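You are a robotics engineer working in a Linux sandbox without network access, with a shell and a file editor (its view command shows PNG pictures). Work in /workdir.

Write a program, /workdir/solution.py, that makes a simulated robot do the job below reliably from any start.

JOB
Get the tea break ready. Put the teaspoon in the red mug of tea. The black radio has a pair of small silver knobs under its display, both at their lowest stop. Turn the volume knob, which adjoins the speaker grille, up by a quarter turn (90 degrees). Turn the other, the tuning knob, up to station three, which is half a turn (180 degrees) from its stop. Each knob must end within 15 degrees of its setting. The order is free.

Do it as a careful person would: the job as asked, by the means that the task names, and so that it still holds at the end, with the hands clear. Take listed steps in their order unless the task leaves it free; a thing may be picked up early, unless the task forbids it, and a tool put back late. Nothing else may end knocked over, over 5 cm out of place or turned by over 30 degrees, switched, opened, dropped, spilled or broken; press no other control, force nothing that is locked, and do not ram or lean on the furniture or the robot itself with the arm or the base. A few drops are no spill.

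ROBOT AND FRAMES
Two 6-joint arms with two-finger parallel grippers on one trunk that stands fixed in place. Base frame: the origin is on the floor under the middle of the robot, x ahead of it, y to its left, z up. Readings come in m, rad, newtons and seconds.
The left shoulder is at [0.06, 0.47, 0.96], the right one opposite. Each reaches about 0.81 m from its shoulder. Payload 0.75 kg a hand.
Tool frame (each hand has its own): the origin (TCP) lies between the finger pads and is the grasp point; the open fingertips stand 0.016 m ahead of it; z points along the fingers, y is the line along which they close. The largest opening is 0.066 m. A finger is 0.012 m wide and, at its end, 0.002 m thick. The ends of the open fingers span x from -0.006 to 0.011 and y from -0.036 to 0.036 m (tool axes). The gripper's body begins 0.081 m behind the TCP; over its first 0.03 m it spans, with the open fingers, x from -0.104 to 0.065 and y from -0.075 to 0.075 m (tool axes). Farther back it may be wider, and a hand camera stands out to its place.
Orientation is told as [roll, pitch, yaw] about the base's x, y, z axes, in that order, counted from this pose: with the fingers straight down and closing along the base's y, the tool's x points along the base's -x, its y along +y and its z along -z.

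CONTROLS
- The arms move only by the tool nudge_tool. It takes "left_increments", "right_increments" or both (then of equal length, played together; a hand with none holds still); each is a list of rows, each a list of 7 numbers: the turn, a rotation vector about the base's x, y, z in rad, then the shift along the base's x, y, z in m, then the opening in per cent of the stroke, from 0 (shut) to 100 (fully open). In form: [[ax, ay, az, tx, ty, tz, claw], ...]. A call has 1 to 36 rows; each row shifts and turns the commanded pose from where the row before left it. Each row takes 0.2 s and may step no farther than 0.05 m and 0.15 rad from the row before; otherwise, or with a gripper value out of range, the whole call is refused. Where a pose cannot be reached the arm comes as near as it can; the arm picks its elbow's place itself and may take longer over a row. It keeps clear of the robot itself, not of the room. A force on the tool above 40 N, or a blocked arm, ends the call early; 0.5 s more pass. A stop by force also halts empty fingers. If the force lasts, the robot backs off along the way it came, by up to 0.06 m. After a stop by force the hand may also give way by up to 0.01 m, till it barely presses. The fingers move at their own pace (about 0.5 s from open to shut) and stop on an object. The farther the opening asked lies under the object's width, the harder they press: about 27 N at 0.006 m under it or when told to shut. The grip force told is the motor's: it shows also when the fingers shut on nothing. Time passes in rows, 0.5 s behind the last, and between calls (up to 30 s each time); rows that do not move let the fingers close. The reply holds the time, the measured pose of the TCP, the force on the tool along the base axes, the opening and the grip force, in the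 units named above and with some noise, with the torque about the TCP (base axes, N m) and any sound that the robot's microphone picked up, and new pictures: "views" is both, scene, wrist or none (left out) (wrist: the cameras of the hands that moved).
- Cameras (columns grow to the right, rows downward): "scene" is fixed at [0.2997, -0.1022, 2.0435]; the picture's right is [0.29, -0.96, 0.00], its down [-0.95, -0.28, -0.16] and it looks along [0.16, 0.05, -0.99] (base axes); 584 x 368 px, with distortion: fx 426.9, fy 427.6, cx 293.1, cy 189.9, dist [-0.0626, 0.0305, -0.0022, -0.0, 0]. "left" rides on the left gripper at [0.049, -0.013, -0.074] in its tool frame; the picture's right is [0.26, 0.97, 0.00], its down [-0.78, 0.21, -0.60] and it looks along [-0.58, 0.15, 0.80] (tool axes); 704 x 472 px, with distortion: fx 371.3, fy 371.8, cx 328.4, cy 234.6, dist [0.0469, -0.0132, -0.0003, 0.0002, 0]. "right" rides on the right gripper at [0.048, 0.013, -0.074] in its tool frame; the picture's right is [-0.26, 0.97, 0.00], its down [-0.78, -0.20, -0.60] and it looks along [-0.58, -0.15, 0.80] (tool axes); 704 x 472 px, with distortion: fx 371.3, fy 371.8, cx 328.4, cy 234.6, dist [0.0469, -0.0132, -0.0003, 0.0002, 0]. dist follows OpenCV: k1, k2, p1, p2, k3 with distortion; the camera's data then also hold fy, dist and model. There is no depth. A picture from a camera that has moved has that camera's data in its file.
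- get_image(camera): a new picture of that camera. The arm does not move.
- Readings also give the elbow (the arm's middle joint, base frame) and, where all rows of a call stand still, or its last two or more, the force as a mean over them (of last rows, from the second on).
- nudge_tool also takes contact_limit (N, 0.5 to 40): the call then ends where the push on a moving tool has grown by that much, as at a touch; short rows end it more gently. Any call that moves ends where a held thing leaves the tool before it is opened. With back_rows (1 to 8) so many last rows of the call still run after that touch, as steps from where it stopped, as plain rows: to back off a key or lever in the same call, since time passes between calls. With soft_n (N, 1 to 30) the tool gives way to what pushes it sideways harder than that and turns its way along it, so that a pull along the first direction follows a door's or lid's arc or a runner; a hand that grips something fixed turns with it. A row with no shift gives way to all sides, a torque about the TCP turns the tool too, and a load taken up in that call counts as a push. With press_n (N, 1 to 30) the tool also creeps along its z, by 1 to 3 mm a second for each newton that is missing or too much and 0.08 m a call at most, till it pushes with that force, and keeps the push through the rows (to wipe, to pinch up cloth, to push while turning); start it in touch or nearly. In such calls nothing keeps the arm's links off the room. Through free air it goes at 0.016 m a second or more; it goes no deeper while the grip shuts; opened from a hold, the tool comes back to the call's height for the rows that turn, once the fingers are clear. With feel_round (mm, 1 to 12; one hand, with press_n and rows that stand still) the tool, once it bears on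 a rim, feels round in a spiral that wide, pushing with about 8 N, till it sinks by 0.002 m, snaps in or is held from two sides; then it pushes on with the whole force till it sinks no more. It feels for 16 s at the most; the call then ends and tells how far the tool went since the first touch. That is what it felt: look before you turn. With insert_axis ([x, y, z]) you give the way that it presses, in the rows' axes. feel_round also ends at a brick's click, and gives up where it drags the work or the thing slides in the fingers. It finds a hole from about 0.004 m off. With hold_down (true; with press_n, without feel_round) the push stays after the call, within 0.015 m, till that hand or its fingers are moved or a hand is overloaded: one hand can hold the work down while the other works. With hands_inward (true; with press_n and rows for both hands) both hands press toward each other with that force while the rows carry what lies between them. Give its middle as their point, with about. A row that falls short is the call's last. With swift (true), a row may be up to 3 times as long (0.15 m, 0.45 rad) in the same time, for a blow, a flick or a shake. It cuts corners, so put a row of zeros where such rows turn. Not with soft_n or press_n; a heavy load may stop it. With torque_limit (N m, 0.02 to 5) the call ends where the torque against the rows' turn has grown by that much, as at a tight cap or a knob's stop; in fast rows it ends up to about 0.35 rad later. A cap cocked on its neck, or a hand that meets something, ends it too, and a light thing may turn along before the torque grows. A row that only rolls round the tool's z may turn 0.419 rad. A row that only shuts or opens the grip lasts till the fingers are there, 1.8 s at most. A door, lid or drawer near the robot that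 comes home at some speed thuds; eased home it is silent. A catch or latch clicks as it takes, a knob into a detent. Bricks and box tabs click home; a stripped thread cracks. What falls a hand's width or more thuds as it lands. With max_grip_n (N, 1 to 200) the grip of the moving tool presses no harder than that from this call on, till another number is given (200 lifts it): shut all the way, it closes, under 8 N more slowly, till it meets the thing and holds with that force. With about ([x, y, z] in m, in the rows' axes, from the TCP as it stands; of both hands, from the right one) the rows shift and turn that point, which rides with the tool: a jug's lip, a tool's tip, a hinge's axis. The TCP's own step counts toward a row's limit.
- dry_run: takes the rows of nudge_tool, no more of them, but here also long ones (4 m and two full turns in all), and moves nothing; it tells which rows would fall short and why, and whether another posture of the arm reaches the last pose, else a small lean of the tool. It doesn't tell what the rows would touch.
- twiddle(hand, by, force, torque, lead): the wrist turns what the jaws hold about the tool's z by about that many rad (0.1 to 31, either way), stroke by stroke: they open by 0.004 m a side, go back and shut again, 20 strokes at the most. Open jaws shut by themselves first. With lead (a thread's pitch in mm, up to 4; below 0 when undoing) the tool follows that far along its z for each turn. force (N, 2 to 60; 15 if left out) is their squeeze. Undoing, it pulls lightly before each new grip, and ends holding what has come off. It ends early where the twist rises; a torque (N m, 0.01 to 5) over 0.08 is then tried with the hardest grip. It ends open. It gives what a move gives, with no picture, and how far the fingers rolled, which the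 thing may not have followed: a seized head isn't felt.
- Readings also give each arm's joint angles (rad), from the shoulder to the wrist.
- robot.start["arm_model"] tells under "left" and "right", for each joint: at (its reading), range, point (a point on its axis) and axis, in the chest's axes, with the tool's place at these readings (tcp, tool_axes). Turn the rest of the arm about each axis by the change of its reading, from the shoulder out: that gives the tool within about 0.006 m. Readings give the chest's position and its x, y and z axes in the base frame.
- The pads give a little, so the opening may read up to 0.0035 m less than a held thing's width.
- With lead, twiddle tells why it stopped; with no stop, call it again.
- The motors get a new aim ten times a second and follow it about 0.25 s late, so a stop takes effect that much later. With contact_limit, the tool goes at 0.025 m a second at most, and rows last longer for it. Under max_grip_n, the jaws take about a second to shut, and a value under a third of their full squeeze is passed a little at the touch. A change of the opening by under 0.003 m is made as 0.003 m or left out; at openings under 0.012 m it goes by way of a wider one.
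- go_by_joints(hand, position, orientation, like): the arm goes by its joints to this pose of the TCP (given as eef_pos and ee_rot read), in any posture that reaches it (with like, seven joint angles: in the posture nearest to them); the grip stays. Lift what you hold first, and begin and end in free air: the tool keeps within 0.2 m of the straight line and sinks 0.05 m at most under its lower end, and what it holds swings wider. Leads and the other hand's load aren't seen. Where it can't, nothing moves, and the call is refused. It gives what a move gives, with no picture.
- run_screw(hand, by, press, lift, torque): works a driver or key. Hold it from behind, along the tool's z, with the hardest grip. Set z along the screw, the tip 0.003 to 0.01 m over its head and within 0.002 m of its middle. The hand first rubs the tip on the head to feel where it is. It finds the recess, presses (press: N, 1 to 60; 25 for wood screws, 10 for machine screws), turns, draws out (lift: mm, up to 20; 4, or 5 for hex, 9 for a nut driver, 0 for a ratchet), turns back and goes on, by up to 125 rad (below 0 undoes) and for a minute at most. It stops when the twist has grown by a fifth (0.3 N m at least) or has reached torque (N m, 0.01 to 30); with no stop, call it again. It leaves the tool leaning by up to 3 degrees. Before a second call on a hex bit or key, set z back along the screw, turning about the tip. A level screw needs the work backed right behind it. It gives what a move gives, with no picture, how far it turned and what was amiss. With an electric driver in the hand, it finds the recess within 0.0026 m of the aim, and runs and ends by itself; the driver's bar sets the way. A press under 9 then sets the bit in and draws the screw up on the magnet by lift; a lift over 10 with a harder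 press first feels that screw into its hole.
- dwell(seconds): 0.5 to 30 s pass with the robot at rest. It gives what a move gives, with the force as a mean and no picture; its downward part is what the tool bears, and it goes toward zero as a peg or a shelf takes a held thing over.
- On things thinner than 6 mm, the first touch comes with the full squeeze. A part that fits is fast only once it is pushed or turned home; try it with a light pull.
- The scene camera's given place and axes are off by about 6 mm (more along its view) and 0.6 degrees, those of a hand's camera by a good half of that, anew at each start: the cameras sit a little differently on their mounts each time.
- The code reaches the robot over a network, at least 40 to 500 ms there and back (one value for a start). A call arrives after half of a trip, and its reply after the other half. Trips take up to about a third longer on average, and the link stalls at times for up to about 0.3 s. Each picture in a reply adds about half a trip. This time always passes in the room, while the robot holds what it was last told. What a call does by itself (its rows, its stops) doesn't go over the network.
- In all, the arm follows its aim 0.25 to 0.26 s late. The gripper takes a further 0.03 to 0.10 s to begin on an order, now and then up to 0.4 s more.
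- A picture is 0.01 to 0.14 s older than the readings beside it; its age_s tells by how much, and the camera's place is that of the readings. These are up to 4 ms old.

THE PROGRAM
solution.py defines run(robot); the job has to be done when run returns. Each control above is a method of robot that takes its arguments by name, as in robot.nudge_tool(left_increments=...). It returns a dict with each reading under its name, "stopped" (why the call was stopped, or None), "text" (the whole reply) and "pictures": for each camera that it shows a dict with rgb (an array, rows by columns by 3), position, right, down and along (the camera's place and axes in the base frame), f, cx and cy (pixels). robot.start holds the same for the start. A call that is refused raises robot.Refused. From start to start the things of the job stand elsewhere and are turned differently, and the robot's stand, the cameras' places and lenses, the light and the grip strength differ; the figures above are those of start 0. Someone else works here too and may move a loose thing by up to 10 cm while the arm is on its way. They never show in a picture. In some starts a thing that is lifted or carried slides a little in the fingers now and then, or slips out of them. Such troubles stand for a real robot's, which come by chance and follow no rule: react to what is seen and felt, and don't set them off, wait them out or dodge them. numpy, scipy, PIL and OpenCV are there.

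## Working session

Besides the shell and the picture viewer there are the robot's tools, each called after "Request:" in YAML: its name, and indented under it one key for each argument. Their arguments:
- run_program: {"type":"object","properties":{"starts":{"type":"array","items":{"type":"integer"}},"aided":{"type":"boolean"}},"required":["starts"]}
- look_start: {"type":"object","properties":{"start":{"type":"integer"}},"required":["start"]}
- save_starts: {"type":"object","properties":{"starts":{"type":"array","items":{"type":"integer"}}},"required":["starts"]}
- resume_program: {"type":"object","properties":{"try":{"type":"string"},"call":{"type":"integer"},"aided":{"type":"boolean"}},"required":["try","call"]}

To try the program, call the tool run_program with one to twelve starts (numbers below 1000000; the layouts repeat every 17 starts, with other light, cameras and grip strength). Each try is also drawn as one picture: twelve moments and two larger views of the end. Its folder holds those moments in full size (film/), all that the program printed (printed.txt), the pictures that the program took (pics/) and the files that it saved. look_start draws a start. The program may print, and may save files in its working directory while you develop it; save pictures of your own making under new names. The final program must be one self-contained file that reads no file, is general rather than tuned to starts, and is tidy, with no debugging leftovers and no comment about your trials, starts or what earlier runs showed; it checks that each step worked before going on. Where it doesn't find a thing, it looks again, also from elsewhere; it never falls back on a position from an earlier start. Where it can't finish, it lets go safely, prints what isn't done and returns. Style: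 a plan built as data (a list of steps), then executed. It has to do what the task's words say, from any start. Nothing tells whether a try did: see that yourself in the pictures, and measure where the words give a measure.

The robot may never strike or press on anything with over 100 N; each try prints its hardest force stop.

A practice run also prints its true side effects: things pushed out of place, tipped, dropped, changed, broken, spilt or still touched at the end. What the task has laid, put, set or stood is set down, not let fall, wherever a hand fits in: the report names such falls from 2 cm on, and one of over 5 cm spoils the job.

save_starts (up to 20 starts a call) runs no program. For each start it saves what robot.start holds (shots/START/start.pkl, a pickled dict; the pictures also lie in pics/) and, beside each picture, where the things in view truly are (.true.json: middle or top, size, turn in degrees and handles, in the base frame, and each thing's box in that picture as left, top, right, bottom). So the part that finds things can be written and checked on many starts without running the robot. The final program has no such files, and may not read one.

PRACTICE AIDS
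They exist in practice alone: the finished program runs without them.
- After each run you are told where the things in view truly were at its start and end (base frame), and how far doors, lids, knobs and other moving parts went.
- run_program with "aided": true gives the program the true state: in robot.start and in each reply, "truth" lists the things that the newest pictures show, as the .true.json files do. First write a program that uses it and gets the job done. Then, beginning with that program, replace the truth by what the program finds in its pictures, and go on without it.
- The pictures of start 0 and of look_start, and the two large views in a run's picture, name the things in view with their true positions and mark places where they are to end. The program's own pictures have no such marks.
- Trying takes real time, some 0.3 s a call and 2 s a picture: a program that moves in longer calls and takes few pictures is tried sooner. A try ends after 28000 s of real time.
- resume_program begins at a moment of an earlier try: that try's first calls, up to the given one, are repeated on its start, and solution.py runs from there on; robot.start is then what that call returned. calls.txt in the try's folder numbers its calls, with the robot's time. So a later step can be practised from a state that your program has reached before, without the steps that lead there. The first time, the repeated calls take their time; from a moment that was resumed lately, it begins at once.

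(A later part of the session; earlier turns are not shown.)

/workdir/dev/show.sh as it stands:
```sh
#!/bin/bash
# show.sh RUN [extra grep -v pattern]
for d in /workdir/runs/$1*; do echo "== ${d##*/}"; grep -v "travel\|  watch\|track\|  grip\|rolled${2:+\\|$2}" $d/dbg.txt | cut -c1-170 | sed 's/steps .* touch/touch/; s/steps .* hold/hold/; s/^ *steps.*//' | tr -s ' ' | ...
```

Request:
run_program:
  starts: [106,107,108,109,113,114]

```text
start 106: the program ran to its end; ended at 295 s after 184 calls; force stops 0; side effects: none; picture: runs/022_start106/film.png
truly, at the start (base frame, m): teaspoon middle [0.441, 0.108, 0.917], turned 173.0 degrees; red mug middle [0.516, -0.004, 0.958], turned 131.0 degrees; site radio volume knob middle [0.771, -0.252, 0.966], turned to 0.0 degrees (shut 0.0, open 270.0); site radio tuning knob middle [0.771, -0.299, 0.966], turned to 0.0 degrees (shut 0.0, open 270.0); blue mug middle [0.438, 0.536, 0.958], turned -130.0 degrees; lid middle [0.51, -0.2, 0.998], turned -90.0 degrees; biscuit tin middle [0.51, -0.2, 0.952], turned -90.0 degrees; yellow mug middle [0.456, 0.252, 0.958], turned -70.0 degrees; milk mug middle [0.59, 0.531, 0.965], turned -90.0 degrees; bread slice middle [0.41, -0.44, 0.917]; kettle switch middle [0.634, 0.462, 0.948], turned to 0.0 degrees (shut 0.0, open 14.0); kettle lid middle [0.731, 0.514, 1.125], turned to -0.0 degrees (shut 0.0, open 82.0)
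truly, at the end (base frame, m): teaspoon middle [0.533, -0.037, 0.978], turned 91.0 degrees; red mug middle [0.516, -0.004, 0.958], turned 131.0 degrees; site radio volume knob middle [0.769, -0.253, 0.966], turned to 90.0 degrees (shut 0.0, open 270.0); site radio tuning knob middle [0.769, -0.3, 0.966], turned to 179.5 degrees (shut 0.0, open 270.0); blue mug middle [0.438, 0.536, 0.958], turned -130.0 degrees; bread slice middle [0.41, -0.44, 0.917]; milk mug middle [0.59, 0.531, 0.965], turned -90.0 degrees; toaster browning dial middle [0.581, -0.58, 0.948], turned to 100.0 degrees (shut 0.0, open 250.0); toaster cancel button middle [0.585, -0.52, 0.948], slid to -0.0 (shut 0.0, open 0.002); yellow mug middle [0.456, 0.252, 0.958], turned -70.0 degrees; kettle switch middle [0.634, 0.462, 0.948], turned to 0.0 degrees (shut 0.0, open 14.0)
truly, parts that move: site radio volume knob turns from 0 (shut) to 270 (open) degrees: 0 at the start, 0 to 93.7 on the way, 90 at the end; site radio tuning knob turns from 0 (shut) to 270 (open) degrees: 0 at the start, 0 to 179.5 on the way, 179.5 at the end; kettle switch turns from 0 (shut) to 14 (open) degrees: 0 at the start, 0 to 0 on the way, 0 at the end; kettle lid turns from 0 (shut) to 82 (open) degrees: -0 at the start, -0 to -0 on the way, -0 at the end; toaster lever slides from 0 (shut) to 76 (open) mm: -0 at the start, -0 to -0 on the way, -0 at the end; toaster browning dial turns from 0 (shut) to 250 (open) degrees: 100 at the start, 100 to 100 on the way, 100 at the end; fan heater heat dial turns from 0 (shut) to 120 (open) degrees: 0 at the start, 0 to 0 on the way, 0 at the end; toaster cancel button slides from 0 (shut) to 2 (open) mm: -0 at the start, -0 to -0 on the way, -0 at the end
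put the teaspoon in the red mug: the spoon doesn't show under the hand
The tea break is ready.

calls 185

start 107: the program ran to its end; ended at 265 s after 172 calls; force stops 0; side effects: none; picture: runs/022_start107/film.png
truly, at the start (base frame, m): teaspoon middle [0.336, 0.096, 0.917], turned 142.0 degrees; red mug middle [0.52, 0.107, 0.958], turned 32.0 degrees; site radio volume knob middle [0.721, -0.152, 0.966], turned to 0.0 degrees (shut 0.0, open 270.0); site radio tuning knob middle [0.721, -0.199, 0.966], turned to 0.0 degrees (shut 0.0, open 270.0); lid middle [0.46, -0.1, 0.998], turned -90.0 degrees; yellow mug middle [0.406, 0.352, 0.958], turned -70.0 degrees; blue mug middle [0.388, 0.636, 0.958], turned -130.0 degrees; biscuit tin middle [0.46, -0.1, 0.952], turned -90.0 degrees; bread slice middle [0.36, -0.34, 0.917]; milk mug middle [0.54, 0.631, 0.965], turned -90.0 degrees; kettle switch middle [0.584, 0.562, 0.948], turned to 0.0 degrees (shut 0.0, open 14.0); blue dish cloth middle [0.56, 0.32, 0.913], its own corners [[0.5, 0.381, 0.911], [0.499, 0.376, 0.913], [0.502, 0.375, 0.914], [0.506, 0.38, 0.916]], 26% lying open; kettle lid middle [0.681, 0.614, 1.125], turned to -0.0 degrees (shut 0.0, open 82.0); kettle middle [0.68, 0.586, 1.024], turned -90.0 degrees
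truly, at the end (base frame, m): teaspoon middle [0.518, 0.077, 0.983], turned 106.0 degrees; red mug middle [0.52, 0.107, 0.958], turned 32.0 degrees; site radio volume knob middle [0.72, -0.153, 0.966], turned to 89.9 degrees (shut 0.0, open 270.0); site radio tuning knob middle [0.72, -0.2, 0.966], turned to 179.5 degrees (shut 0.0, open 270.0); blue mug middle [0.388, 0.636, 0.958], turned -130.0 degrees; yellow mug middle [0.406, 0.352, 0.958], turned -70.0 degrees; bread slice middle [0.36, -0.34, 0.917]; toaster browning dial middle [0.531, -0.48, 0.948], turned to 100.0 degrees (shut 0.0, open 250.0); milk mug middle [0.54, 0.631, 0.965], turned -90.0 degrees; toaster cancel button middle [0.535, -0.42, 0.948], slid to -0.0 (shut 0.0, open 0.002); kettle switch middle [0.584, 0.562, 0.948], turned to 0.0 degrees (shut 0.0, open 14.0); microwave door middle [0.258, -0.884, 0.992], turned to 0.0 degrees (shut 0.0, open 100.0); toaster lever middle [0.641, -0.45, 1.036], slid to -0.0 (shut 0.0, open 0.076); kettle lid middle [0.681, 0.614, 1.125], turned to -0.0 degrees (shut 0.0, open 82.0); blue dish cloth middle [0.56, 0.32, 0.913], its own corners [[0.5, 0.381, 0.911], [0.499, 0.376, 0.913], [0.502, 0.375, 0.914], [0.506, 0.38, 0.916]], 26% lying open
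truly, parts that move: site radio volume knob turns from 0 (shut) to 270 (open) degrees: 0 at the start, 0 to 98.2 on the way, 89.9 at the end; site radio tuning knob turns from 0 (shut) to 270 (open) degrees: 0 at the start, 0 to 186.7 on the way, 179.5 at the end; kettle switch turns from 0 (shut) to 14 (open) degrees: 0 at the start, 0 to 0 on the way, 0 at the end; kettle lid turns from 0 (shut) to 82 (open) degrees: -0 at the start, -0 to -0 on the way, -0 at the end; toaster lever slides from 0 (shut) to 76 (open) mm: -0 at the start, -0 to -0 on the way, -0 at the end; toaster browning dial turns from 0 (shut) to 250 (open) degrees: 100 at the start, 100 to 100 on the way, 100 at the end; toaster cancel button slides from 0 (shut) to 2 (open) mm: -0 at the start, -0 to -0 on the way, -0 at the end; fan heater heat dial turns from 0 (shut) to 120 (open) degrees: 0 at the start, 0 to 0 on the way, 0 at the end
The tea break is ready.

calls 173

start 108: the program ran to its end; ended at 228 s after 129 calls; force stops 0; side effects: none; picture: runs/022_start108/film.png
truly, at the start (base frame, m): teaspoon middle [0.417, 0.113, 0.917], turned -24.0 degrees; red mug middle [0.506, -0.028, 0.958], turned -13.0 degrees; site radio volume knob middle [0.721, -0.252, 0.966], turned to 0.0 degrees (shut 0.0, open 270.0); site radio tuning knob middle [0.721, -0.299, 0.966], turned to 0.0 degrees (shut 0.0, open 270.0); lid middle [0.46, -0.2, 0.998], turned -90.0 degrees; blue mug middle [0.388, 0.536, 0.958], turned -130.0 degrees; biscuit tin middle [0.46, -0.2, 0.952], turned -90.0 degrees; yellow mug middle [0.406, 0.252, 0.958], turned -70.0 degrees; milk mug middle [0.54, 0.531, 0.965], turned -90.0 degrees; kettle switch middle [0.584, 0.462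, 0.948], turned to 0.0 degrees (shut 0.0, open 14.0); bread slice middle [0.36, -0.44, 0.917]; kettle lid middle [0.681, 0.514, 1.125], turned to -0.0 degrees (shut 0.0, open 82.0); kettle middle [0.68, 0.486, 1.024], turned -90.0 degrees
truly, at the end (base frame, m): teaspoon middle [0.516, -0.03, 0.983], turned 143.0 degrees; red mug middle [0.506, -0.028, 0.958], turned -13.0 degrees; site radio volume knob middle [0.721, -0.253, 0.966], turned to 90.1 degrees (shut 0.0, open 270.0); site radio tuning knob middle [0.721, -0.3, 0.966], turned to 180.2 degrees (shut 0.0, open 270.0); blue mug middle [0.388, 0.536, 0.958], turned -130.0 degrees; bread slice middle [0.36, -0.44, 0.917]; milk mug middle [0.54, 0.531, 0.965], turned -90.0 degrees; toaster browning dial middle [0.531, -0.58, 0.948], turned to 100.0 degrees (shut 0.0, open 250.0); toaster cancel button middle [0.535, -0.52, 0.948], slid to -0.0 (shut 0.0, open 0.002); yellow mug middle [0.406, 0.252, 0.958], turned -70.0 degrees; kettle switch middle [0.584, 0.462, 0.948], turned to 0.0 degrees (shut 0.0, open 14.0); toaster lever middle [0.641, -0.55, 1.036], slid to -0.0 (shut 0.0, open 0.076); kettle lid middle [0.681, 0.514, 1.125], turned to -0.0 degrees (shut 0.0, open 82.0); lid middle [0.46, -0.2, 0.998], turned -90.0 degrees
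truly, parts that move: site radio volume knob turns from 0 (shut) to 270 (open) degrees: 0 at the start, 0 to 90.4 on the way, 90.1 at the end; site radio tuning knob turns from 0 (shut) to 270 (open) degrees: 0 at the start, 0 to 180.2 on the way, 180.2 at the end; kettle switch turns from 0 (shut) to 14 (open) degrees: 0 at the start, 0 to 0 on the way, 0 at the end; kettle lid turns from 0 (shut) to 82 (open) degrees: -0 at the start, -0 to -0 on the way, -0 at the end; toaster lever slides from 0 (shut) to 76 (open) mm: -0 at the start, -0 to -0 on the way, -0 at the end; toaster browning dial turns from 0 (shut) to 250 (open) degrees: 100 at the start, 100 to 100 on the way, 100 at the end; fan heater heat dial turns from 0 (shut) to 120 (open) degrees: 0 at the start, 0 to 0 on the way, 0 at the end; toaster cancel button slides from 0 (shut) to 2 (open) mm: -0 at the start, -0 to -0 on the way, -0 at the end
The tea break is ready.

calls 130

start 109: the program ran to its end; ended at 240 s after 137 calls; force stops 0; side effects: none; picture: runs/022_start109/film.png
truly, at the start (base frame, m): teaspoon middle [0.287, 0.196, 0.917], turned -98.0 degrees; red mug middle [0.348, -0.01, 0.958], turned 70.0 degrees; site radio volume knob middle [0.721, -0.252, 0.966], turned to 0.0 degrees (shut 0.0, open 270.0); site radio tuning knob middle [0.721, -0.299, 0.966], turned to 0.0 degrees (shut 0.0, open 270.0); lid middle [0.46, -0.2, 0.998], turned -90.0 degrees; blue mug middle [0.388, 0.536, 0.958], turned -130.0 degrees; biscuit tin middle [0.46, -0.2, 0.952], turned -90.0 degrees; yellow mug middle [0.406, 0.252, 0.958], turned -70.0 degrees; milk mug middle [0.54, 0.531, 0.965], turned -90.0 degrees; kettle switch middle [0.584, 0.462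, 0.948], turned to 0.0 degrees (shut 0.0, open 14.0); bread slice middle [0.36, -0.44, 0.917]; kettle lid middle [0.681, 0.514, 1.125], turned to -0.0 degrees (shut 0.0, open 82.0); kettle middle [0.68, 0.486, 1.024], turned -90.0 degrees
truly, at the end (base frame, m): teaspoon middle [0.342, -0.049, 0.981], turned 76.0 degrees; red mug middle [0.348, -0.01, 0.958], turned 70.0 degrees; site radio volume knob middle [0.72, -0.252, 0.966], turned to 90.0 degrees (shut 0.0, open 270.0); site radio tuning knob middle [0.72, -0.299, 0.966], turned to 179.7 degrees (shut 0.0, open 270.0); bread slice middle [0.36, -0.44, 0.917]; milk mug middle [0.54, 0.531, 0.965], turned -90.0 degrees; toaster cancel button middle [0.535, -0.52, 0.948], slid to -0.0 (shut 0.0, open 0.002); toaster browning dial middle [0.531, -0.58, 0.948], turned to 100.0 degrees (shut 0.0, open 250.0); yellow mug middle [0.406, 0.252, 0.958], turned -70.0 degrees; kettle switch middle [0.584, 0.462, 0.948], turned to 0.0 degrees (shut 0.0, open 14.0); toaster lever middle [0.641, -0.55, 1.036], slid to -0.0 (shut 0.0, open 0.076); lid middle [0.46, -0.2, 0.998], turned -90.0 degrees; kettle lid middle [0.681, 0.514, 1.125], turned to -0.0 degrees (shut 0.0, open 82.0)
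truly, parts that move: site radio volume knob turns from 0 (shut) to 270 (open) degrees: 0 at the start, 0 to 93.7 on the way, 90 at the end; site radio tuning knob turns from 0 (shut) to 270 (open) degrees: 0 at the start, 0 to 179.7 on the way, 179.7 at the end; kettle switch turns from 0 (shut) to 14 (open) degrees: 0 at the start, 0 to 0 on the way, 0 at the end; kettle lid turns from 0 (shut) to 82 (open) degrees: -0 at the start, -0 to -0 on the way, -0 at the end; toaster lever slides from 0 (shut) to 76 (open) mm: -0 at the start, -0 to -0 on the way, -0 at the end; toaster browning dial turns from 0 (shut) to 250 (open) degrees: 100 at the start, 100 to 100 on the way, 100 at the end; fan heater heat dial turns from 0 (shut) to 120 (open) degrees: 0 at the start, 0 to 0 on the way, 0 at the end; toaster cancel button slides from 0 (shut) to 2 (open) mm: -0 at the start, -0 to -0 on the way, -0 at the end
The tea break is ready.

calls 138

start 113: the program ran to its end; ended at 197 s after 123 calls; force stops 0; side effects: none; picture: runs/022_start113/film.png
truly, at the start (base frame, m): teaspoon middle [0.338, 0.07, 0.917], turned 9.0 degrees; red mug middle [0.366, -0.052, 0.958], turned -27.0 degrees; site radio volume knob middle [0.721, -0.302, 0.966], turned to 0.0 degrees (shut 0.0, open 270.0); site radio tuning knob middle [0.721, -0.349, 0.966], turned to 0.0 degrees (shut 0.0, open 270.0); blue mug middle [0.388, 0.486, 0.958], turned -130.0 degrees; lid middle [0.46, -0.25, 0.998], turned -90.0 degrees; biscuit tin middle [0.46, -0.25, 0.952], turned -90.0 degrees; milk mug middle [0.54, 0.481, 0.965], turned -90.0 degrees; bread slice middle [0.36, -0.49, 0.917]; yellow mug middle [0.406, 0.202, 0.958], turned -70.0 degrees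; kettle switch middle [0.584, 0.412, 0.948], turned to 0.0 degrees (shut 0.0, open 14.0); kettle lid middle [0.681, 0.464, 1.125], turned to -0.0 degrees (shut 0.0, open 82.0); kettle middle [0.68, 0.436, 1.024], turned -90.0 degrees
truly, at the end (base frame, m): teaspoon middle [0.345, -0.067, 0.981], turned 82.0 degrees; red mug middle [0.366, -0.052, 0.958], turned -27.0 degrees; site radio volume knob middle [0.72, -0.304, 0.966], turned to 89.9 degrees (shut 0.0, open 270.0); site radio tuning knob middle [0.72, -0.351, 0.966], turned to 180.5 degrees (shut 0.0, open 270.0); blue mug middle [0.388, 0.486, 0.958], turned -130.0 degrees; bread slice middle [0.36, -0.49, 0.917]; toaster cancel button middle [0.535, -0.57, 0.948], slid to -0.0 (shut 0.0, open 0.002); milk mug middle [0.54, 0.481, 0.965], turned -90.0 degrees; toaster browning dial middle [0.531, -0.63, 0.948], turned to 100.0 degrees (shut 0.0, open 250.0); lid middle [0.46, -0.25, 0.998], turned -90.0 degrees; toaster lever middle [0.641, -0.6, 1.036], slid to -0.0 (shut 0.0, open 0.076); yellow mug middle [0.406, 0.202, 0.958], turned -70.0 degrees; kettle switch middle [0.584, 0.412, 0.948], turned to 0.0 degrees (shut 0.0, open 14.0); biscuit tin middle [0.46, -0.25, 0.952], turned -90.0 degrees; kettle lid middle [0.681, 0.464, 1.125], turned to -0.0 degrees (shut 0.0, open 82.0)
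truly, parts that move: site radio volume knob turns from 0 (shut) to 270 (open) degrees: 0 at the start, 0 to 96.7 on the way, 89.9 at the end; site radio tuning knob turns from 0 (shut) to 270 (open) degrees: 0 at the start, 0 to 180.5 on the way, 180.5 at the end; kettle switch turns from 0 (shut) to 14 (open) degrees: 0 at the start, 0 to 0 on the way, 0 at the end; kettle lid turns from 0 (shut) to 82 (open) degrees: -0 at the start, -0 to -0 on the way, -0 at the end; toaster lever slides from 0 (shut) to 76 (open) mm: -0 at the start, -0 to -0 on the way, -0 at the end; toaster browning dial turns from 0 (shut) to 250 (open) degrees: 100 at the start, 100 to 100 on the way, 100 at the end; fan heater heat dial turns from 0 (shut) to 120 (open) degrees: 0 at the start, 0 to 0 on the way, 0 at the end; toaster cancel button slides from 0 (shut) to 2 (open) mm: -0 at the start, -0 to -0 on the way, -0 at the end
The tea break is ready.

calls 124

start 114: the program ran to its end; ended at 637 s after 320 calls; force stops 0; side effects: none; picture: runs/022_start114/film.png
truly, at the start (base frame, m): teaspoon middle [0.364, 0.096, 0.917], turned 94.0 degrees; red mug middle [0.397, -0.055, 0.958], turned -14.0 degrees; site radio volume knob middle [0.771, -0.302, 0.966], turned to 0.0 degrees (shut 0.0, open 270.0); site radio tuning knob middle [0.771, -0.349, 0.966], turned to 0.0 degrees (shut 0.0, open 270.0); blue mug middle [0.438, 0.486, 0.958], turned -130.0 degrees; lid middle [0.51, -0.25, 0.998], turned -90.0 degrees; biscuit tin middle [0.51, -0.25, 0.952], turned -90.0 degrees; milk mug middle [0.59, 0.481, 0.965], turned -90.0 degrees; yellow mug middle [0.456, 0.202, 0.958], turned -70.0 degrees; kettle switch middle [0.634, 0.412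, 0.948], turned to 0.0 degrees (shut 0.0, open 14.0); bread slice middle [0.41, -0.49, 0.917]; kettle lid middle [0.731, 0.464, 1.125], turned to -0.0 degrees (shut 0.0, open 82.0)
truly, at the end (base frame, m): teaspoon middle [0.359, -0.042, 0.98], turned -37.0 degrees; red mug middle [0.397, -0.055, 0.958], turned -14.0 degrees; site radio volume knob middle [0.77, -0.303, 0.966], turned to 90.1 degrees (shut 0.0, open 270.0); site radio tuning knob middle [0.769, -0.35, 0.966], turned to 180.1 degrees (shut 0.0, open 270.0); bread slice middle [0.41, -0.49, 0.917]; toaster cancel button middle [0.585, -0.57, 0.948], slid to -0.0 (shut 0.0, open 0.002); toaster browning dial middle [0.581, -0.63, 0.948], turned to 100.0 degrees (shut 0.0, open 250.0); lid middle [0.51, -0.25, 0.998], turned -90.0 degrees; yellow mug middle [0.456, 0.202, 0.958], turned -70.0 degrees; biscuit tin middle [0.51, -0.25, 0.952], turned -90.0 degrees
truly, parts that move: site radio volume knob turns from 0 (shut) to 270 (open) degrees: 0 at the start, 0 to 90.7 on the way, 90.1 at the end; site radio tuning knob turns from 0 (shut) to 270 (open) degrees: 0 at the start, 0 to 180.1 on the way, 180.1 at the end; kettle switch turns from 0 (shut) to 14 (open) degrees: 0 at the start, 0 to 0 on the way, 0 at the end; kettle lid turns from 0 (shut) to 82 (open) degrees: -0 at the start, -0 to -0 on the way, -0 at the end; toaster lever slides from 0 (shut) to 76 (open) mm: -0 at the start, -0 to -0 on the way, -0 at the end; toaster browning dial turns from 0 (shut) to 250 (open) degrees: 100 at the start, 100 to 100 on the way, 100 at the end; toaster cancel button slides from 0 (shut) to 2 (open) mm: -0 at the start, -0 to -0 on the way, -0 at the end; fan heater heat dial turns from 0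 (shut) to 120 (open) degrees: 0 at the start, 0 to 0 on the way, 0 at the end
put the teaspoon in the red mug: the left arm was stopped on its way
put the teaspoon in the red mug: the left arm was stopped on its way
put the teaspoon in the red mug: the spoon isn't where it seemed to be
put the teaspoon in the red mug: the spoon isn't where it seemed to be
put the teaspoon in the red mug: the fingers didn't find the counter
put the teaspoon in the red mug: the spoon isn't where it seemed to be
The tea break is ready.

calls 321
```

```bash
cd /workdir; dev/show.sh 022 'read ' | sed 's/|put the/\nput the/g' | cut -c1-900
```

```text
== 022_start106
survey 0.84 [0.448 0.1 0.91 ] 174 [ 0.536 -0.026 1.005] 16|plan left [inf, 2.25, inf, inf] lay_down [-0. 24. 0.]| seen [ 8. -11. -2.] [0.99 1. ] 100| near None [0.12 0.86] 102
put the teaspoon in the red mug: the spoon doesn't show under the hand
survey 0.71 [0.528 0.078 0.91 ] 174 [ 0.536 -0.026 1.005] 16|plan left [inf, 3.23, inf, inf] lay_down [ 24. 8. 180.]| seen [ 12. -16. -3.] [0.93 0.92] 111| near [ 1. 6. -1.] [0.88 0.57] 113| near [1. 0. 1.] [0.7 0.6] 115| touch [-0.3 0.6 3.3]| hold 0.0048 129| hold 0.0048 130|
survey 0.78 [0.374 0.012 0.91 ] -108 [ 0.536 -0.026 1.005] 16|plan left [1.18, 2.62, inf, 4.21] bring_over_mug [ 10. -20. 180.]| seen [-10. -15. -3.] [0.92 1. ] 147| near [-0. 6. -2.] [0.95 0.52] 149| near [-0. 1. 0.] [0.87 0.5 ] 151| touch [-0.1 1.2 3.3]| hold 0.0014 163| mug [-0. 4. -5.] [0.9 1. ] 166| hold 0.0014 170| hanging 0.79 -3 3 6 tip [-12. 9. 40.]| hold 0.0014 172| hanging 0.67 -3 -3 -3 tip [ 2. -0. 28.]| in [ 1. -1. 5.] [ 1.1 -1.7 4.7] 1.23| in mug 0.93|The tea break is ready.|
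== 022_start107
survey 0.70 [0.34 0.094 0.91 ] 138 [0.508 0.094 1.005] 20|plan left [2.41, 1.2, inf, 4.79] lay_down [-8. 8. -0.]| seen [-15. 11. -1.] [0.81 0.76] 102| near [ 5. 0. -1.] [0.83 0.89] 104| near [ 2. 0. -1.] [0.85 0.84] 106| touch [ 0.5 -0.5 5.5]| hold 0.0055 117| hold 0.0053 119|
survey 0.88 [0.424 0.186 0.91 ] 42 [0.508 0.094 1.005] 17|plan left [0.3, inf, inf] bring_over_mug [ -0. -30. 180.]| seen [ -5. -13. 3.] [0.9 1. ] 140| near [-5. 2. -3.] [0.91 0.65] 142| near [-2. 0. -2.] [0.9 0.57] 144| touch [ 0.3 -1. 5.3]| hold 0.0016 151| mug [-10. 3. 11.] [0.97 1. ] 154| hold 0.0016 158| hanging 0.83 -6 15 3 tip [-5. 8. 47.]| hold 0.0014 160| hanging 0.80 3 -3 3 tip [-0. 2. 34.]| in [-1. 1. 3.] [ 3.3 -2.6 7.5] 0.77| in mug 0.87|The tea break is ready.|
== 022_start108
 [call 31] ['heard: click']| [call 75] ['heard: click']
survey 0.79 [0.416 0.128 0.91 ] -24 [ 0.484 -0.01 1.005] 16|plan left [0.72, inf, inf] bring_over_mug [ 15. -25. 180.]| seen [14. -6. 0.] [0.88 1. ] 91| near [ 1. -7. -1.] [0.9 0.59] 93| near [ 1. -2. 2.] [0.89 0.54] 95| touch [ 0.5 -1.1 0.9]| hold 0.0063 108| mug [-3. -3. 2.] [0.99 1. ] 111| hold 0.0063 115| hanging 0.64 0 18 0 tip [ 1. -0. 48.]| hold 0.0063 117| hanging 0.65 0 0 0 tip [-1. -2. 34.]| in [2. 2. 2.] [ 3. -0.2 5.6] 1.09| in mug 0.90|The tea break is ready.|
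== 022_start109
survey 0.63 [0.29 0.206 0.91 ] -96 [ 0.336 -0.02 1.005] 16|plan left [1.24, 1.7, inf, inf] bring_over_mug [ 20. -25. 180.]| seen [14. 1. 1.] [0.75 0.92] 100| near [-2. -0. 3.] [0.83 0.6 ] 102| near [-0. -0. 1.] [0.94 0.56] 104| touch [-0.3 1. 1.5]| hold 0.0014 116| mug [ 8. 8. 10.] [0.92 1. ] 119| hold 0.0014 123| hanging 0.63 0 6 6 tip [ 1. 10. 43.]| hold 0.0014 125| hanging 0.70 3 3 3 tip [ 2. 2. 39.]| in [-1. 0. 3.] [ 1. -0.3 5.3] 1.05| in mug 0.85|The tea break is ready.|
== 022_start113
 [call 53] ['heard: click']| [call 74] ['heard: click']
survey 0.75 [0.344 0.068 0.91 ] 6 [ 0.352 -0.044 1.005] 25|plan left [0.35, 0.6] bring_over_mug [ -5. -30. 180.]| seen [-3. 6. -4.] [0.59 1. ] 90| near [-4. 3. -2.] [0.9 0.67] 92| near [1. 1. 1.] [0.91 0.56] 94| touch [-0.1 -0.1 2.8]| hold 0.007 102| mug [-4. -0. 3.] [0.89 1. ] 105| hold 0.007 109| hanging 0.78 -3 -3 3 tip [-1. 7. 30.]| hold 0.007 111| hanging 0.71 -3 3 -6 tip [ 3. -8. 36.]| in [ 1. -1. 2.] [ 2. -3. 6.2] 0.17| in mug 0.65|The tea break is ready.|
== 022_start114
 [call 81] ['heard: click']
survey 0.74 [0.356 0.094 0.91 ] 96 [ 0.37 -0.056 1.005] 83|plan left [2.69, 1.78, inf, inf] lay_down [-8. 0. 0.]| seen [ 8. -2. -3.] [0.86 1. ] 97| near [-1. -2. 2.] [0.76 0.83] 99| near [-0. -0. 1.] [0.71 0.84] 101| touch [ 0.1 -0.5 1. ]| hold 0.0052 109| [call 109] stopped in row 4 (left hand): the held thing left the tool; the commanded pose is now the measured one []
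put the teaspoon in the red mug: the left arm was stopped on its way
survey 0.76 [0.358 0.078 0.91 ] 96 [ 0.37 -0.056 1.005] 83|plan left [2.73, 2.23, inf, inf] lay_down [-0. 8. 0.]| seen [ 9. -6. -1.] [0.89 1. ] 119| near [-2. -1. 1.] [0.86 0.83] 121| near [ 0. -1. -1.] [0.83 0.84] 123| touch [-0.5 -0.2 3. ]| hold 0.0052 131| hold 0.0052 132|
survey 0.67 [0.396 0.07 0.91 ] -30 [ 0.37 -0.056 1.005] 83|plan left [0.3, inf, inf] bring_over_mug [ -0. -30. 180.]| seen [-5. 13. -6.] [0.92 1. ] 153| near [4. 4. 1.] [0.87 0.58] 155| near [2. 1. 2.] [0.91 0.54] 157| touch [-0. 0.4 0.1]| hold 0.0066 166| [call 167] stopped in row 11 (left hand): the held thing left the tool; the commanded pose is now the measured one []
put the teaspoon in the red mug: the left arm was stopped on its way
survey 0.53 [0.194 0.18 0.91 ] -84 [ 0.37 -0.056 1.005] 89|plan left [0.3, inf, inf] bring_over_mug [ -0. -30. 180.]| seen None [0.48 0.75] 177| seen None [0.39 1. ] 180
put the teaspoon in the red mug: the spoon isn't where it seemed to be
survey 0.45 [0.19 0.334 0.91 ] 90 [ 0.37 -0.056 1.005] 86|plan left [0.3, inf, inf] bring_over_mug [ -0. -30. 180.]| seen None [0.11 1. ] 189| seen None [0.46 0.69] 192
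put the teaspoon in the red mug: the spoon isn't where it seemed to be
survey 0.43 [0.328 0.04 0.91 ] 36 [ 0.37 -0.056 1.005] 83|plan right [0.72, 0.72] bring_over_mug [-15. -30. 180.]| seen None [0.29 1. ] 202| seen [ 7. 16. -2.] [0.79 0.85] 205| near [-3. -1. 3.] [0.71 0.66] 207| near [0. 1. 2.] [0.72 0.57] 209|
survey 0.43 [0.242 0.174 0.91 ] 144 [ 0.37 -0.056 1.005] 86|plan left [0.51, inf, inf] bring_over_mug [ 5. -30. 180.]| seen None [0.15 0.92] 233| seen None [0.25 1. ] 236
put the teaspoon in the red mug: the spoon isn't where it seemed to be
survey 0.44 [0.328 0.04 0.91 ] 36 [ 0.37 -0.056 1.005] 86|plan left [inf, 5.11, inf, inf] lay_down [ -8. 8. 180.]| seen [-1. 12. -8.] [0.61 1. ] 245| near [-0. -2. -2.] [0.64 0.61] 247| near [ 2. -1. -2.] [0.64 0.61] 249| touch [-1.8 0.3 16.4]| hold 0.006 259| hold 0.006 260|
survey 0.61 [0.404 0.048 0.91 ] -30 [ 0.37 -0.056 1.005] 83|plan left [0.3, 2.05, inf] bring_over_mug [ -0. -30. 180.]| seen [-11. 16. -4.] [0.61 0.98] 281| near [ 7. 3. -2.] [0.88 0.55] 283| near [1. 1. 3.] [0.88 0.54] 285| touch [ 0.9 0.2 -0. ]| hold 0.0068 294| mug [ 8. 1. -4.] [0.94 1. ] 298| hold 0.0068 302| hanging 0.59 -3 -9 -3 tip [ 3. -1. 19.]| hold 0.0068 304| hanging 0.61 0 -27 -3 tip [ 7. -5. 10.]| hold 0.0068 306| hanging 0.58 3 3 9 tip [-10. 7. 42.]| hold 0.0068 308| hanging 0.53 0 3 -3 tip [ 1. -2. 34.]| in [ 4. 0. -2.] [ 1.3 -3.1 5.8] 0.47| in mug 0.94|The tea break is ready.|
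```

View /workdir/runs/022_start114/film.png

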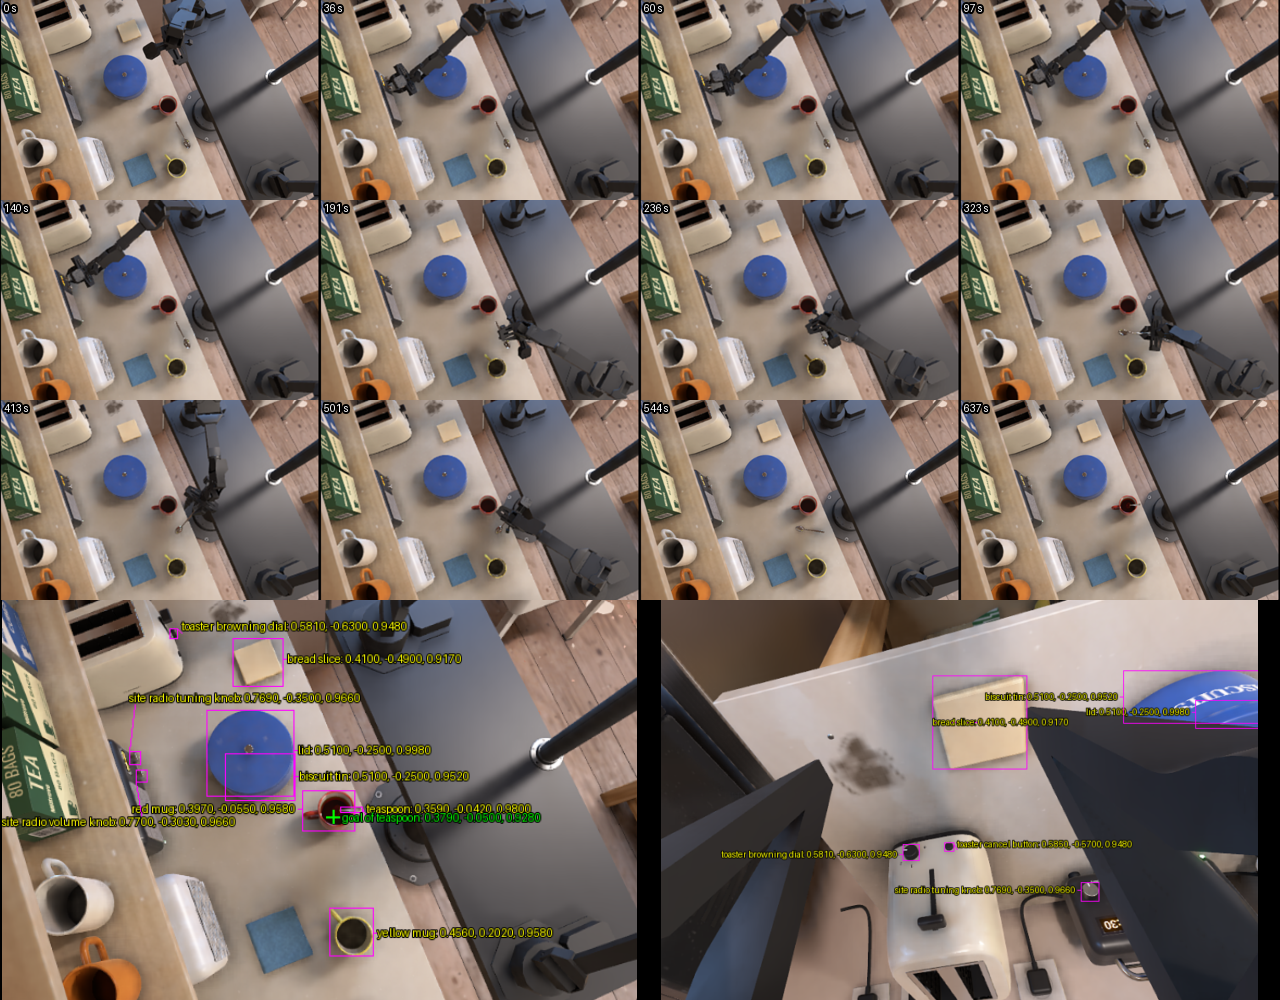

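```bash
cd /workdir && cat dev/sv.py; ls runs/022_start114/pics | grep png | tr '\n' ' '; echo; sed -n '105,112p;164,172p' runs/022_start114/calls.txt | cut -c1-200; grep -n "steps" runs/022_start114/dbg.txt | cut -c1-400; cat dev/mont.py
```

```text
from rep import *
import sys,glob
f=glob.glob(f'../runs/{sys.argv[1]}*/log.pkl')[0];side=sys.argv[2];a,b=int(sys.argv[3]),int(sys.argv[4]);cols=int(sys.argv[5]) if len(sys.argv)>5 else 3
V=[v for v in views(f,side) if a<=v.i<=b]
sheet([draw(v,cover=False) for v in V],cols,2/cols)
000_left.png 000_right.png 000_scene.png 002_right.png 005_right.png 009_right.png 011_right.png 014_right.png 024_right.png 032_right.png 043_right.png 052_right.png 057_right.png 061_right.png 063_right.png 066_right.png 075_right.png 084_right.png 092_right.png 099_right.png 107_right.png 112_right.png 118_scene.png 120_left.png 123_left.png 125_left.png 127_left.png 143_scene.png 145_left.png 148_left.png 150_left.png 152_left.png 181_scene.png 183_left.png 185_left.png 188_left.png 190_left.png 201_left.png 207_scene.png 209_left.png 211_left.png 212_left.png 214_left.png 220_scene.png 222_left.png 224_left.png 225_left.png 227_left.png 233_scene.png 235_right.png 238_right.png 239_right.png 242_right.png 244_right.png 246_right.png 267_scene.png 269_left.png 271_left.png 272_left.png 274_left.png 280_scene.png 282_left.png 284_left.png 286_left.png 288_left.png 318_scene.png 320_left.png 322_left.png 324_left.png 326_left.png 337_left.png 340_left.png 343_right.png 345_right.png 348_right.png 350_right.png 352_right.png 355_right.png 361_right.png 
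105 204.2 s nudge_tool
106 205.6 s nudge_tool
107 207.9 s nudge_tool
108 210.3 s nudge_tool
109 212.5 s nudge_tool
110 214.8 s nudge_tool
111 216.8 s nudge_tool
112 218.5 s nudge_tool
164 321.0 s nudge_tool
165 323.4 s nudge_tool
166 323.8 s get_image
167 327.8 s nudge_tool
168 330.7 s nudge_tool
169 332.4 s nudge_tool
170 334.2 s nudge_tool
171 337.0 s go_by_joints
172 337.5 s get_image
38:      steps 6.2/6 4.3/6 1.6/6 0.9/15   touch [ 0.1 -0.5  1. ]
49:      steps 7.4/6 4.6/6 3.0/14 3.0/16   touch [-0.5 -0.2  3. ]
53:      steps 10.9/3 8.4/2 8.4/2 5.3/3 3.2/3 2.1/4 1.2/6 1.2/6 1.2/9
61:      steps 7.2/7 4.3/6 0.8/6 0.1/11 0.0/15   touch [-0.   0.4  0.1]
88:      steps 10.6/2 10.4/3 8.3/2 7.1/3 3.8/2 2.9/2 2.2/3 -0.1/4 -1.1/4 -2.4/4 -5.0/5 -5.4/6 -7.0/5 -9.0/6put the teaspoon in the red mug: the fingers didn't find the counter
103:      steps 16.3/18 16.4/23   touch [-1.8  0.3 16.4]
104:      steps 0.0/18 0.0/22   hold 0.006 259
107:      steps 14.1/4 11.5/3 7.7/1 5.7/3 2.2/2 0.9/3 -0.3/5 -0.4/6 -0.5/8
115:      steps 8.4/6 5.8/6 2.1/4 0.3/6 -0.0/13   touch [ 0.9  0.2 -0. ]
import sys,cv2,numpy as np
out=sys.argv[1];cols=int(sys.argv[2]);sc=float(sys.argv[3]);fs=sys.argv[4:]
ims=[]
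for f in fs:
    im=cv2.imread(f)
    im=cv2.resize(im,None,fx=sc,fy=sc,interpolation=cv2.INTER_AREA if sc<1 else cv2.INTER_CUBIC)
    cv2.putText(im,'/'.join(f.replace('runs/','').replace('pics/','').split('/')[-2:]),(3,14),0,0.45,(0,255,255),1);ims.append(im)
h=max(i.shape[0] for i in ims);w=max(i.shape[1] for i in ims)
ims=[cv2.copyMakeBorder(i,0,h-i.shape[0],0,w-i.shape[1],0) for i in ims]
while len(ims)%cols: ims.append(np.zeros_like(ims[0]))
cv2.imwrite(out,np.vstack([np.hstack(ims[i:i+cols]) for i in range(0,len(ims),cols)]))
```

```bash
cd /workdir && P=runs/022_start114/pics; python3 dev/mont.py v/a.png 3 0.85 $P/201_left.png $P/207_scene.png $P/242_right.png $P/246_right.png $P/284_left.png $P/288_left.png
```

```text
(no output)
```

View /workdir/v/a.png

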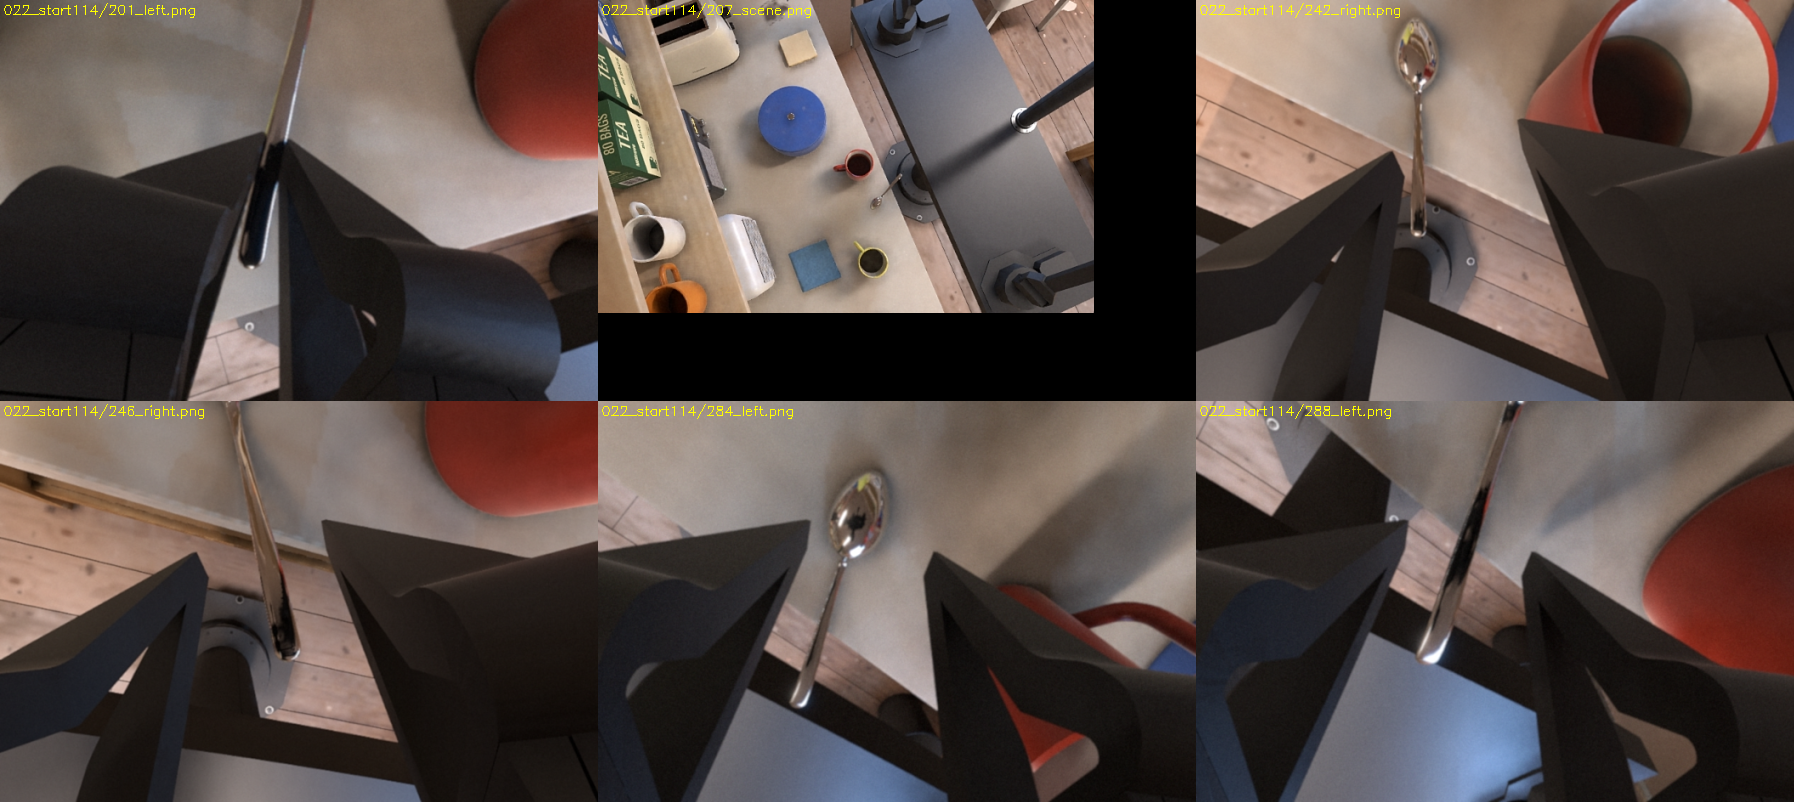

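```bash
cd /workdir/dev
cat t_watch.py rep.py lib.py t_plan.py; python3 t_watch.py 022_start114
```

```text
from rep import *
import sys,glob
ims=[]
for a in sys.argv[1:]:
    f=glob.glob(f'../runs/{a}/log.pkl')[0];L=pickle.load(open(f,'rb'))
    notes=[(i,n) for i,(_,_,r) in enumerate(L) for n in r.get('notes',[]) if n[0]=='trace']
    V={s:{v.i:v for v in views(f,s)} for s in {n[1] for i,n in notes}}
    for i,(_,side,p) in notes:
        v=V[side][i];same=[k for k in V[side] if k<i]
        k=i-1
        while k>0 and not any(s in L[k][1] for s in (side+'_increments',)) :k-=1
        e=V[side][min(j for j in same if j>k)]
        m=sol.new_marks(v,e);line=sol.place(sol.Pose(*p),sol.spoon_line(np.linspace(-.07,.07,15)))
        A=draw(v,[np.stack([line,line],1)],cover=False)[20:360,230:470];B=np.repeat((m*255).astype(np.uint8)[...,None],3,2)[20:360,230:470]
        ims.append(np.vstack([A,B]))
sheet(ims,min(len(ims),7),.85)
import sol,pickle,numpy as np,cv2
np.set_printoptions(precision=1,suppress=True,linewidth=200)
def views(f,side):
    L=pickle.load(open(f,'rb'))
    class R: start=L[0][2]
    h=sol.Hand(R,side);out=[]
    for i,(n,kw,r) in enumerate(L):
        if side+'_eef_pos' in r:h.read(r)
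        if side in r.get('pictures',{}):
            v=h.look(r);v.i=i;v.pose=h.pose;v.joints=h.joints;v.width=h.width;v.truth={t['name']:t for t in r.get('truth',[])};out.append(v)
    return out
def draw(v,segs=(),pts=(),cover=True,gamma=.7):
    im=(255*(v.rgb[...,::-1]/255)**gamma).astype(np.uint8).copy()
    if cover:
        c,_=cv2.findContours((v.clear<.5).astype(np.uint8),cv2.RETR_LIST,cv2.CHAIN_APPROX_SIMPLE);cv2.drawContours(im,c,-1,(255,128,0),1)
    for S in segs:
        for u in v.project(S).mean(1):
            if abs(u).max()<3000:cv2.circle(im,tuple((u*16).astype(int)),12,(0,255,0),-1,cv2.LINE_AA,4)
    for u in pts:cv2.circle(im,tuple(np.array(u).astype(int)),4,(0,0,255),1)
    cv2.putText(im,str(getattr(v,'i','')),(3,18),0,.7,(0,255,255),2)
    return im
def sheet(ims,cols,sc=1,out='/workdir/v/a.png'):
    ims=[cv2.resize(i,None,fx=sc,fy=sc,interpolation=cv2.INTER_AREA if sc<1 else cv2.INTER_CUBIC) for i in ims]
    while len(ims)%cols:ims.append(np.zeros_like(ims[0]))
    cv2.imwrite(out,np.vstack([np.hstack(ims[i:i+cols]) for i in range(0,len(ims),cols)]))
import numpy as np, cv2, pickle, json
from scipy.spatial.transform import Rotation as Rot
R0=np.diag([-1.,1.,-1.])
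def rpy2R(r): return Rot.from_euler('xyz',r).as_matrix()@R0
def R2rpy(R): return Rot.from_matrix(R@R0.T).as_euler('xyz')
def rv(v): return Rot.from_rotvec(v).as_matrix()
class Arm:
    def __init__(s,start,hand):
        m=start['arm_model'][hand]; s.off=np.array(start['chest position'])
        s.idx=[i for i,a in enumerate(m['axis']) if np.linalg.norm(a)>.5]
        s.at=np.array(m['at'])[s.idx]; s.rng=np.array(m['range'])[s.idx]
        s.pt=np.array(m['point'])[s.idx]+s.off; ax=np.array(m['axis'])[s.idx]; s.ax=ax/np.linalg.norm(ax,axis=1)[:,None]
        s.tcp=np.array(m['tcp'])+s.off; s.R=Rot.from_matrix(np.array(m['tool_axes']).T).as_matrix()
    def fk(s,q,full=False):
        R=np.eye(3);t=np.zeros(3);P=[];A=[]
        for i in range(6):
            P.append(R@s.pt[i]+t);A.append(R@s.ax[i])
            Ri=rv(s.ax[i]*(q[i]-s.at[i])); t=t+R@(s.pt[i]-Ri@s.pt[i]); R=R@Ri
        p=R@s.tcp+t
        if full: return p,R@s.R,np.array(P),np.array(A)
        return p,R@s.R
    def ik(s,p,R,q0,n=60):
        q=np.array(q0,float)
        for _ in range(n):
            pp,RR,P,A=s.fk(q,True)
            e=np.r_[p-pp,0.2*Rot.from_matrix(R@RR.T).as_rotvec()]
            if np.linalg.norm(e)<1e-5: break
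            J=np.vstack([np.cross(A,pp-P).T,0.2*A.T])
            dq=J.T@np.linalg.solve(J@J.T+1e-5*np.eye(6),e)
            dq*=min(1,0.3/np.abs(dq).max())
            q=np.clip(q+dq,s.rng[:,0],s.rng[:,1])
        return q,np.linalg.norm(e)
def K(p): return np.array([[p['f'],0,p['cx']],[0,p.get('fy',p['f']),p['cy']],[0,0,1.]])
def camR(p): return np.array([p['right'],p['down'],p['along']]).T
def proj(p,X):
    X=np.atleast_2d(X); c=(X-np.array(p['position']))@camR(p)
    return cv2.projectPoints(c.reshape(-1,1,3),np.zeros(3),np.zeros(3),K(p),np.array(p['dist'],float))[0].reshape(-1,2)
def rays(p,uv):
    n=cv2.undistortPoints(np.array(uv,float).reshape(-1,1,2),K(p),np.array(p['dist'],float)).reshape(-1,2)
    return np.c_[n,np.ones(len(n))]@camR(p).T
def onz(p,uv,z):
    r=rays(p,uv);o=np.array(p['position']); return o+r*((z-o[2])/r[:,2])[:,None]
def load(s): return pickle.load(open(f'/workdir/shots/{s}/start.pkl','rb'))
def truth(s,c=None):
    T={}
    for cc in ([c] if c else ['left','right','scene']):
        for t in json.load(open(f'/workdir/shots/{s}/pics/000_{cc}.true.json'))['things']: T[t['name']]=t
    return T
from lib import *
import sol,rep,time,sys
from sol import *
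np.set_printoptions(precision=2,suppress=True,linewidth=200)
def desc(g):
    if g is None: return '-'
    r,t,s=Rotation.from_matrix(g.rot@FINGERS_DOWN).as_euler('XYZ')/DEG
    return 'a%d b%d %s'%(round(-t),round(r),'camBowl' if abs(s)>90 else 'camEnd')
def true_table(s):
    T={}
    for k in range(s%17,57,17):T.update(truth(k))
    tb=Table(View(load(s)['pictures']['scene']));posts=[]
    for n in ('yellow mug','blue mug','red mug'):
        t=T[n];h=heading(t['yaw']*DEG);c=np.array(t['centre'])-.0195*h
        posts+=[[*c[:2],.04,1.005]]+[[*(c+r*h)[:2],.012,.997] for r in (.052,.068)]
    tb.mug=np.array([*c[:2],1.005]);tb.mug_posts=slice(6,9);posts+=[[*T['biscuit tin']['centre'][:2],.103,1.012]];tb.posts=np.array(posts)
    t=T['teaspoon'];return tb,Pose(np.array([*t['centre'][:2],.91]),turn(Z*t['yaw']*DEG))
if __name__=='__main__':
  for s in map(int,sys.argv[1:]):
    class R:start=load(s)
    tb,sp=true_table(s)
    for side in ('left','right'):
        P=Planner(Hand(R,side),tb);t=time.time()
        c,g=P.straight_in(sp);t1=time.time()
        if side=='right' and not np.isfinite(c):continue
        msg=''
        if g is not None:
            e,o,i=P.entries(in_hand(g));msg='entry %.2f tilt %d lean %d'%(e,np.arccos(-i.rot[2,2])/DEG,np.arccos(-.999999*(i.rot@in_hand(g).rot)[2,0])/DEG)
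            msg+=' gap %d %d'%(1000*tb.clearance(place(grasp_pose(sp,g),hand_hull(.04))),1000*tb.clearance(place(i,hand_hull(.018))))
        print(s,side,'direct %.2f'%c,desc(g),msg,end=' | ')
        if c>.7:
            c,g,p=P.laid_anew(sp);print('relay %.2f'%c,desc(g),p and (p.pos[:2],round(np.arctan2(p.rot[1,0],p.rot[0,0])/DEG)),'%.1f %.1f'%(t1-t,time.time()-t1),end='')
        print()
```

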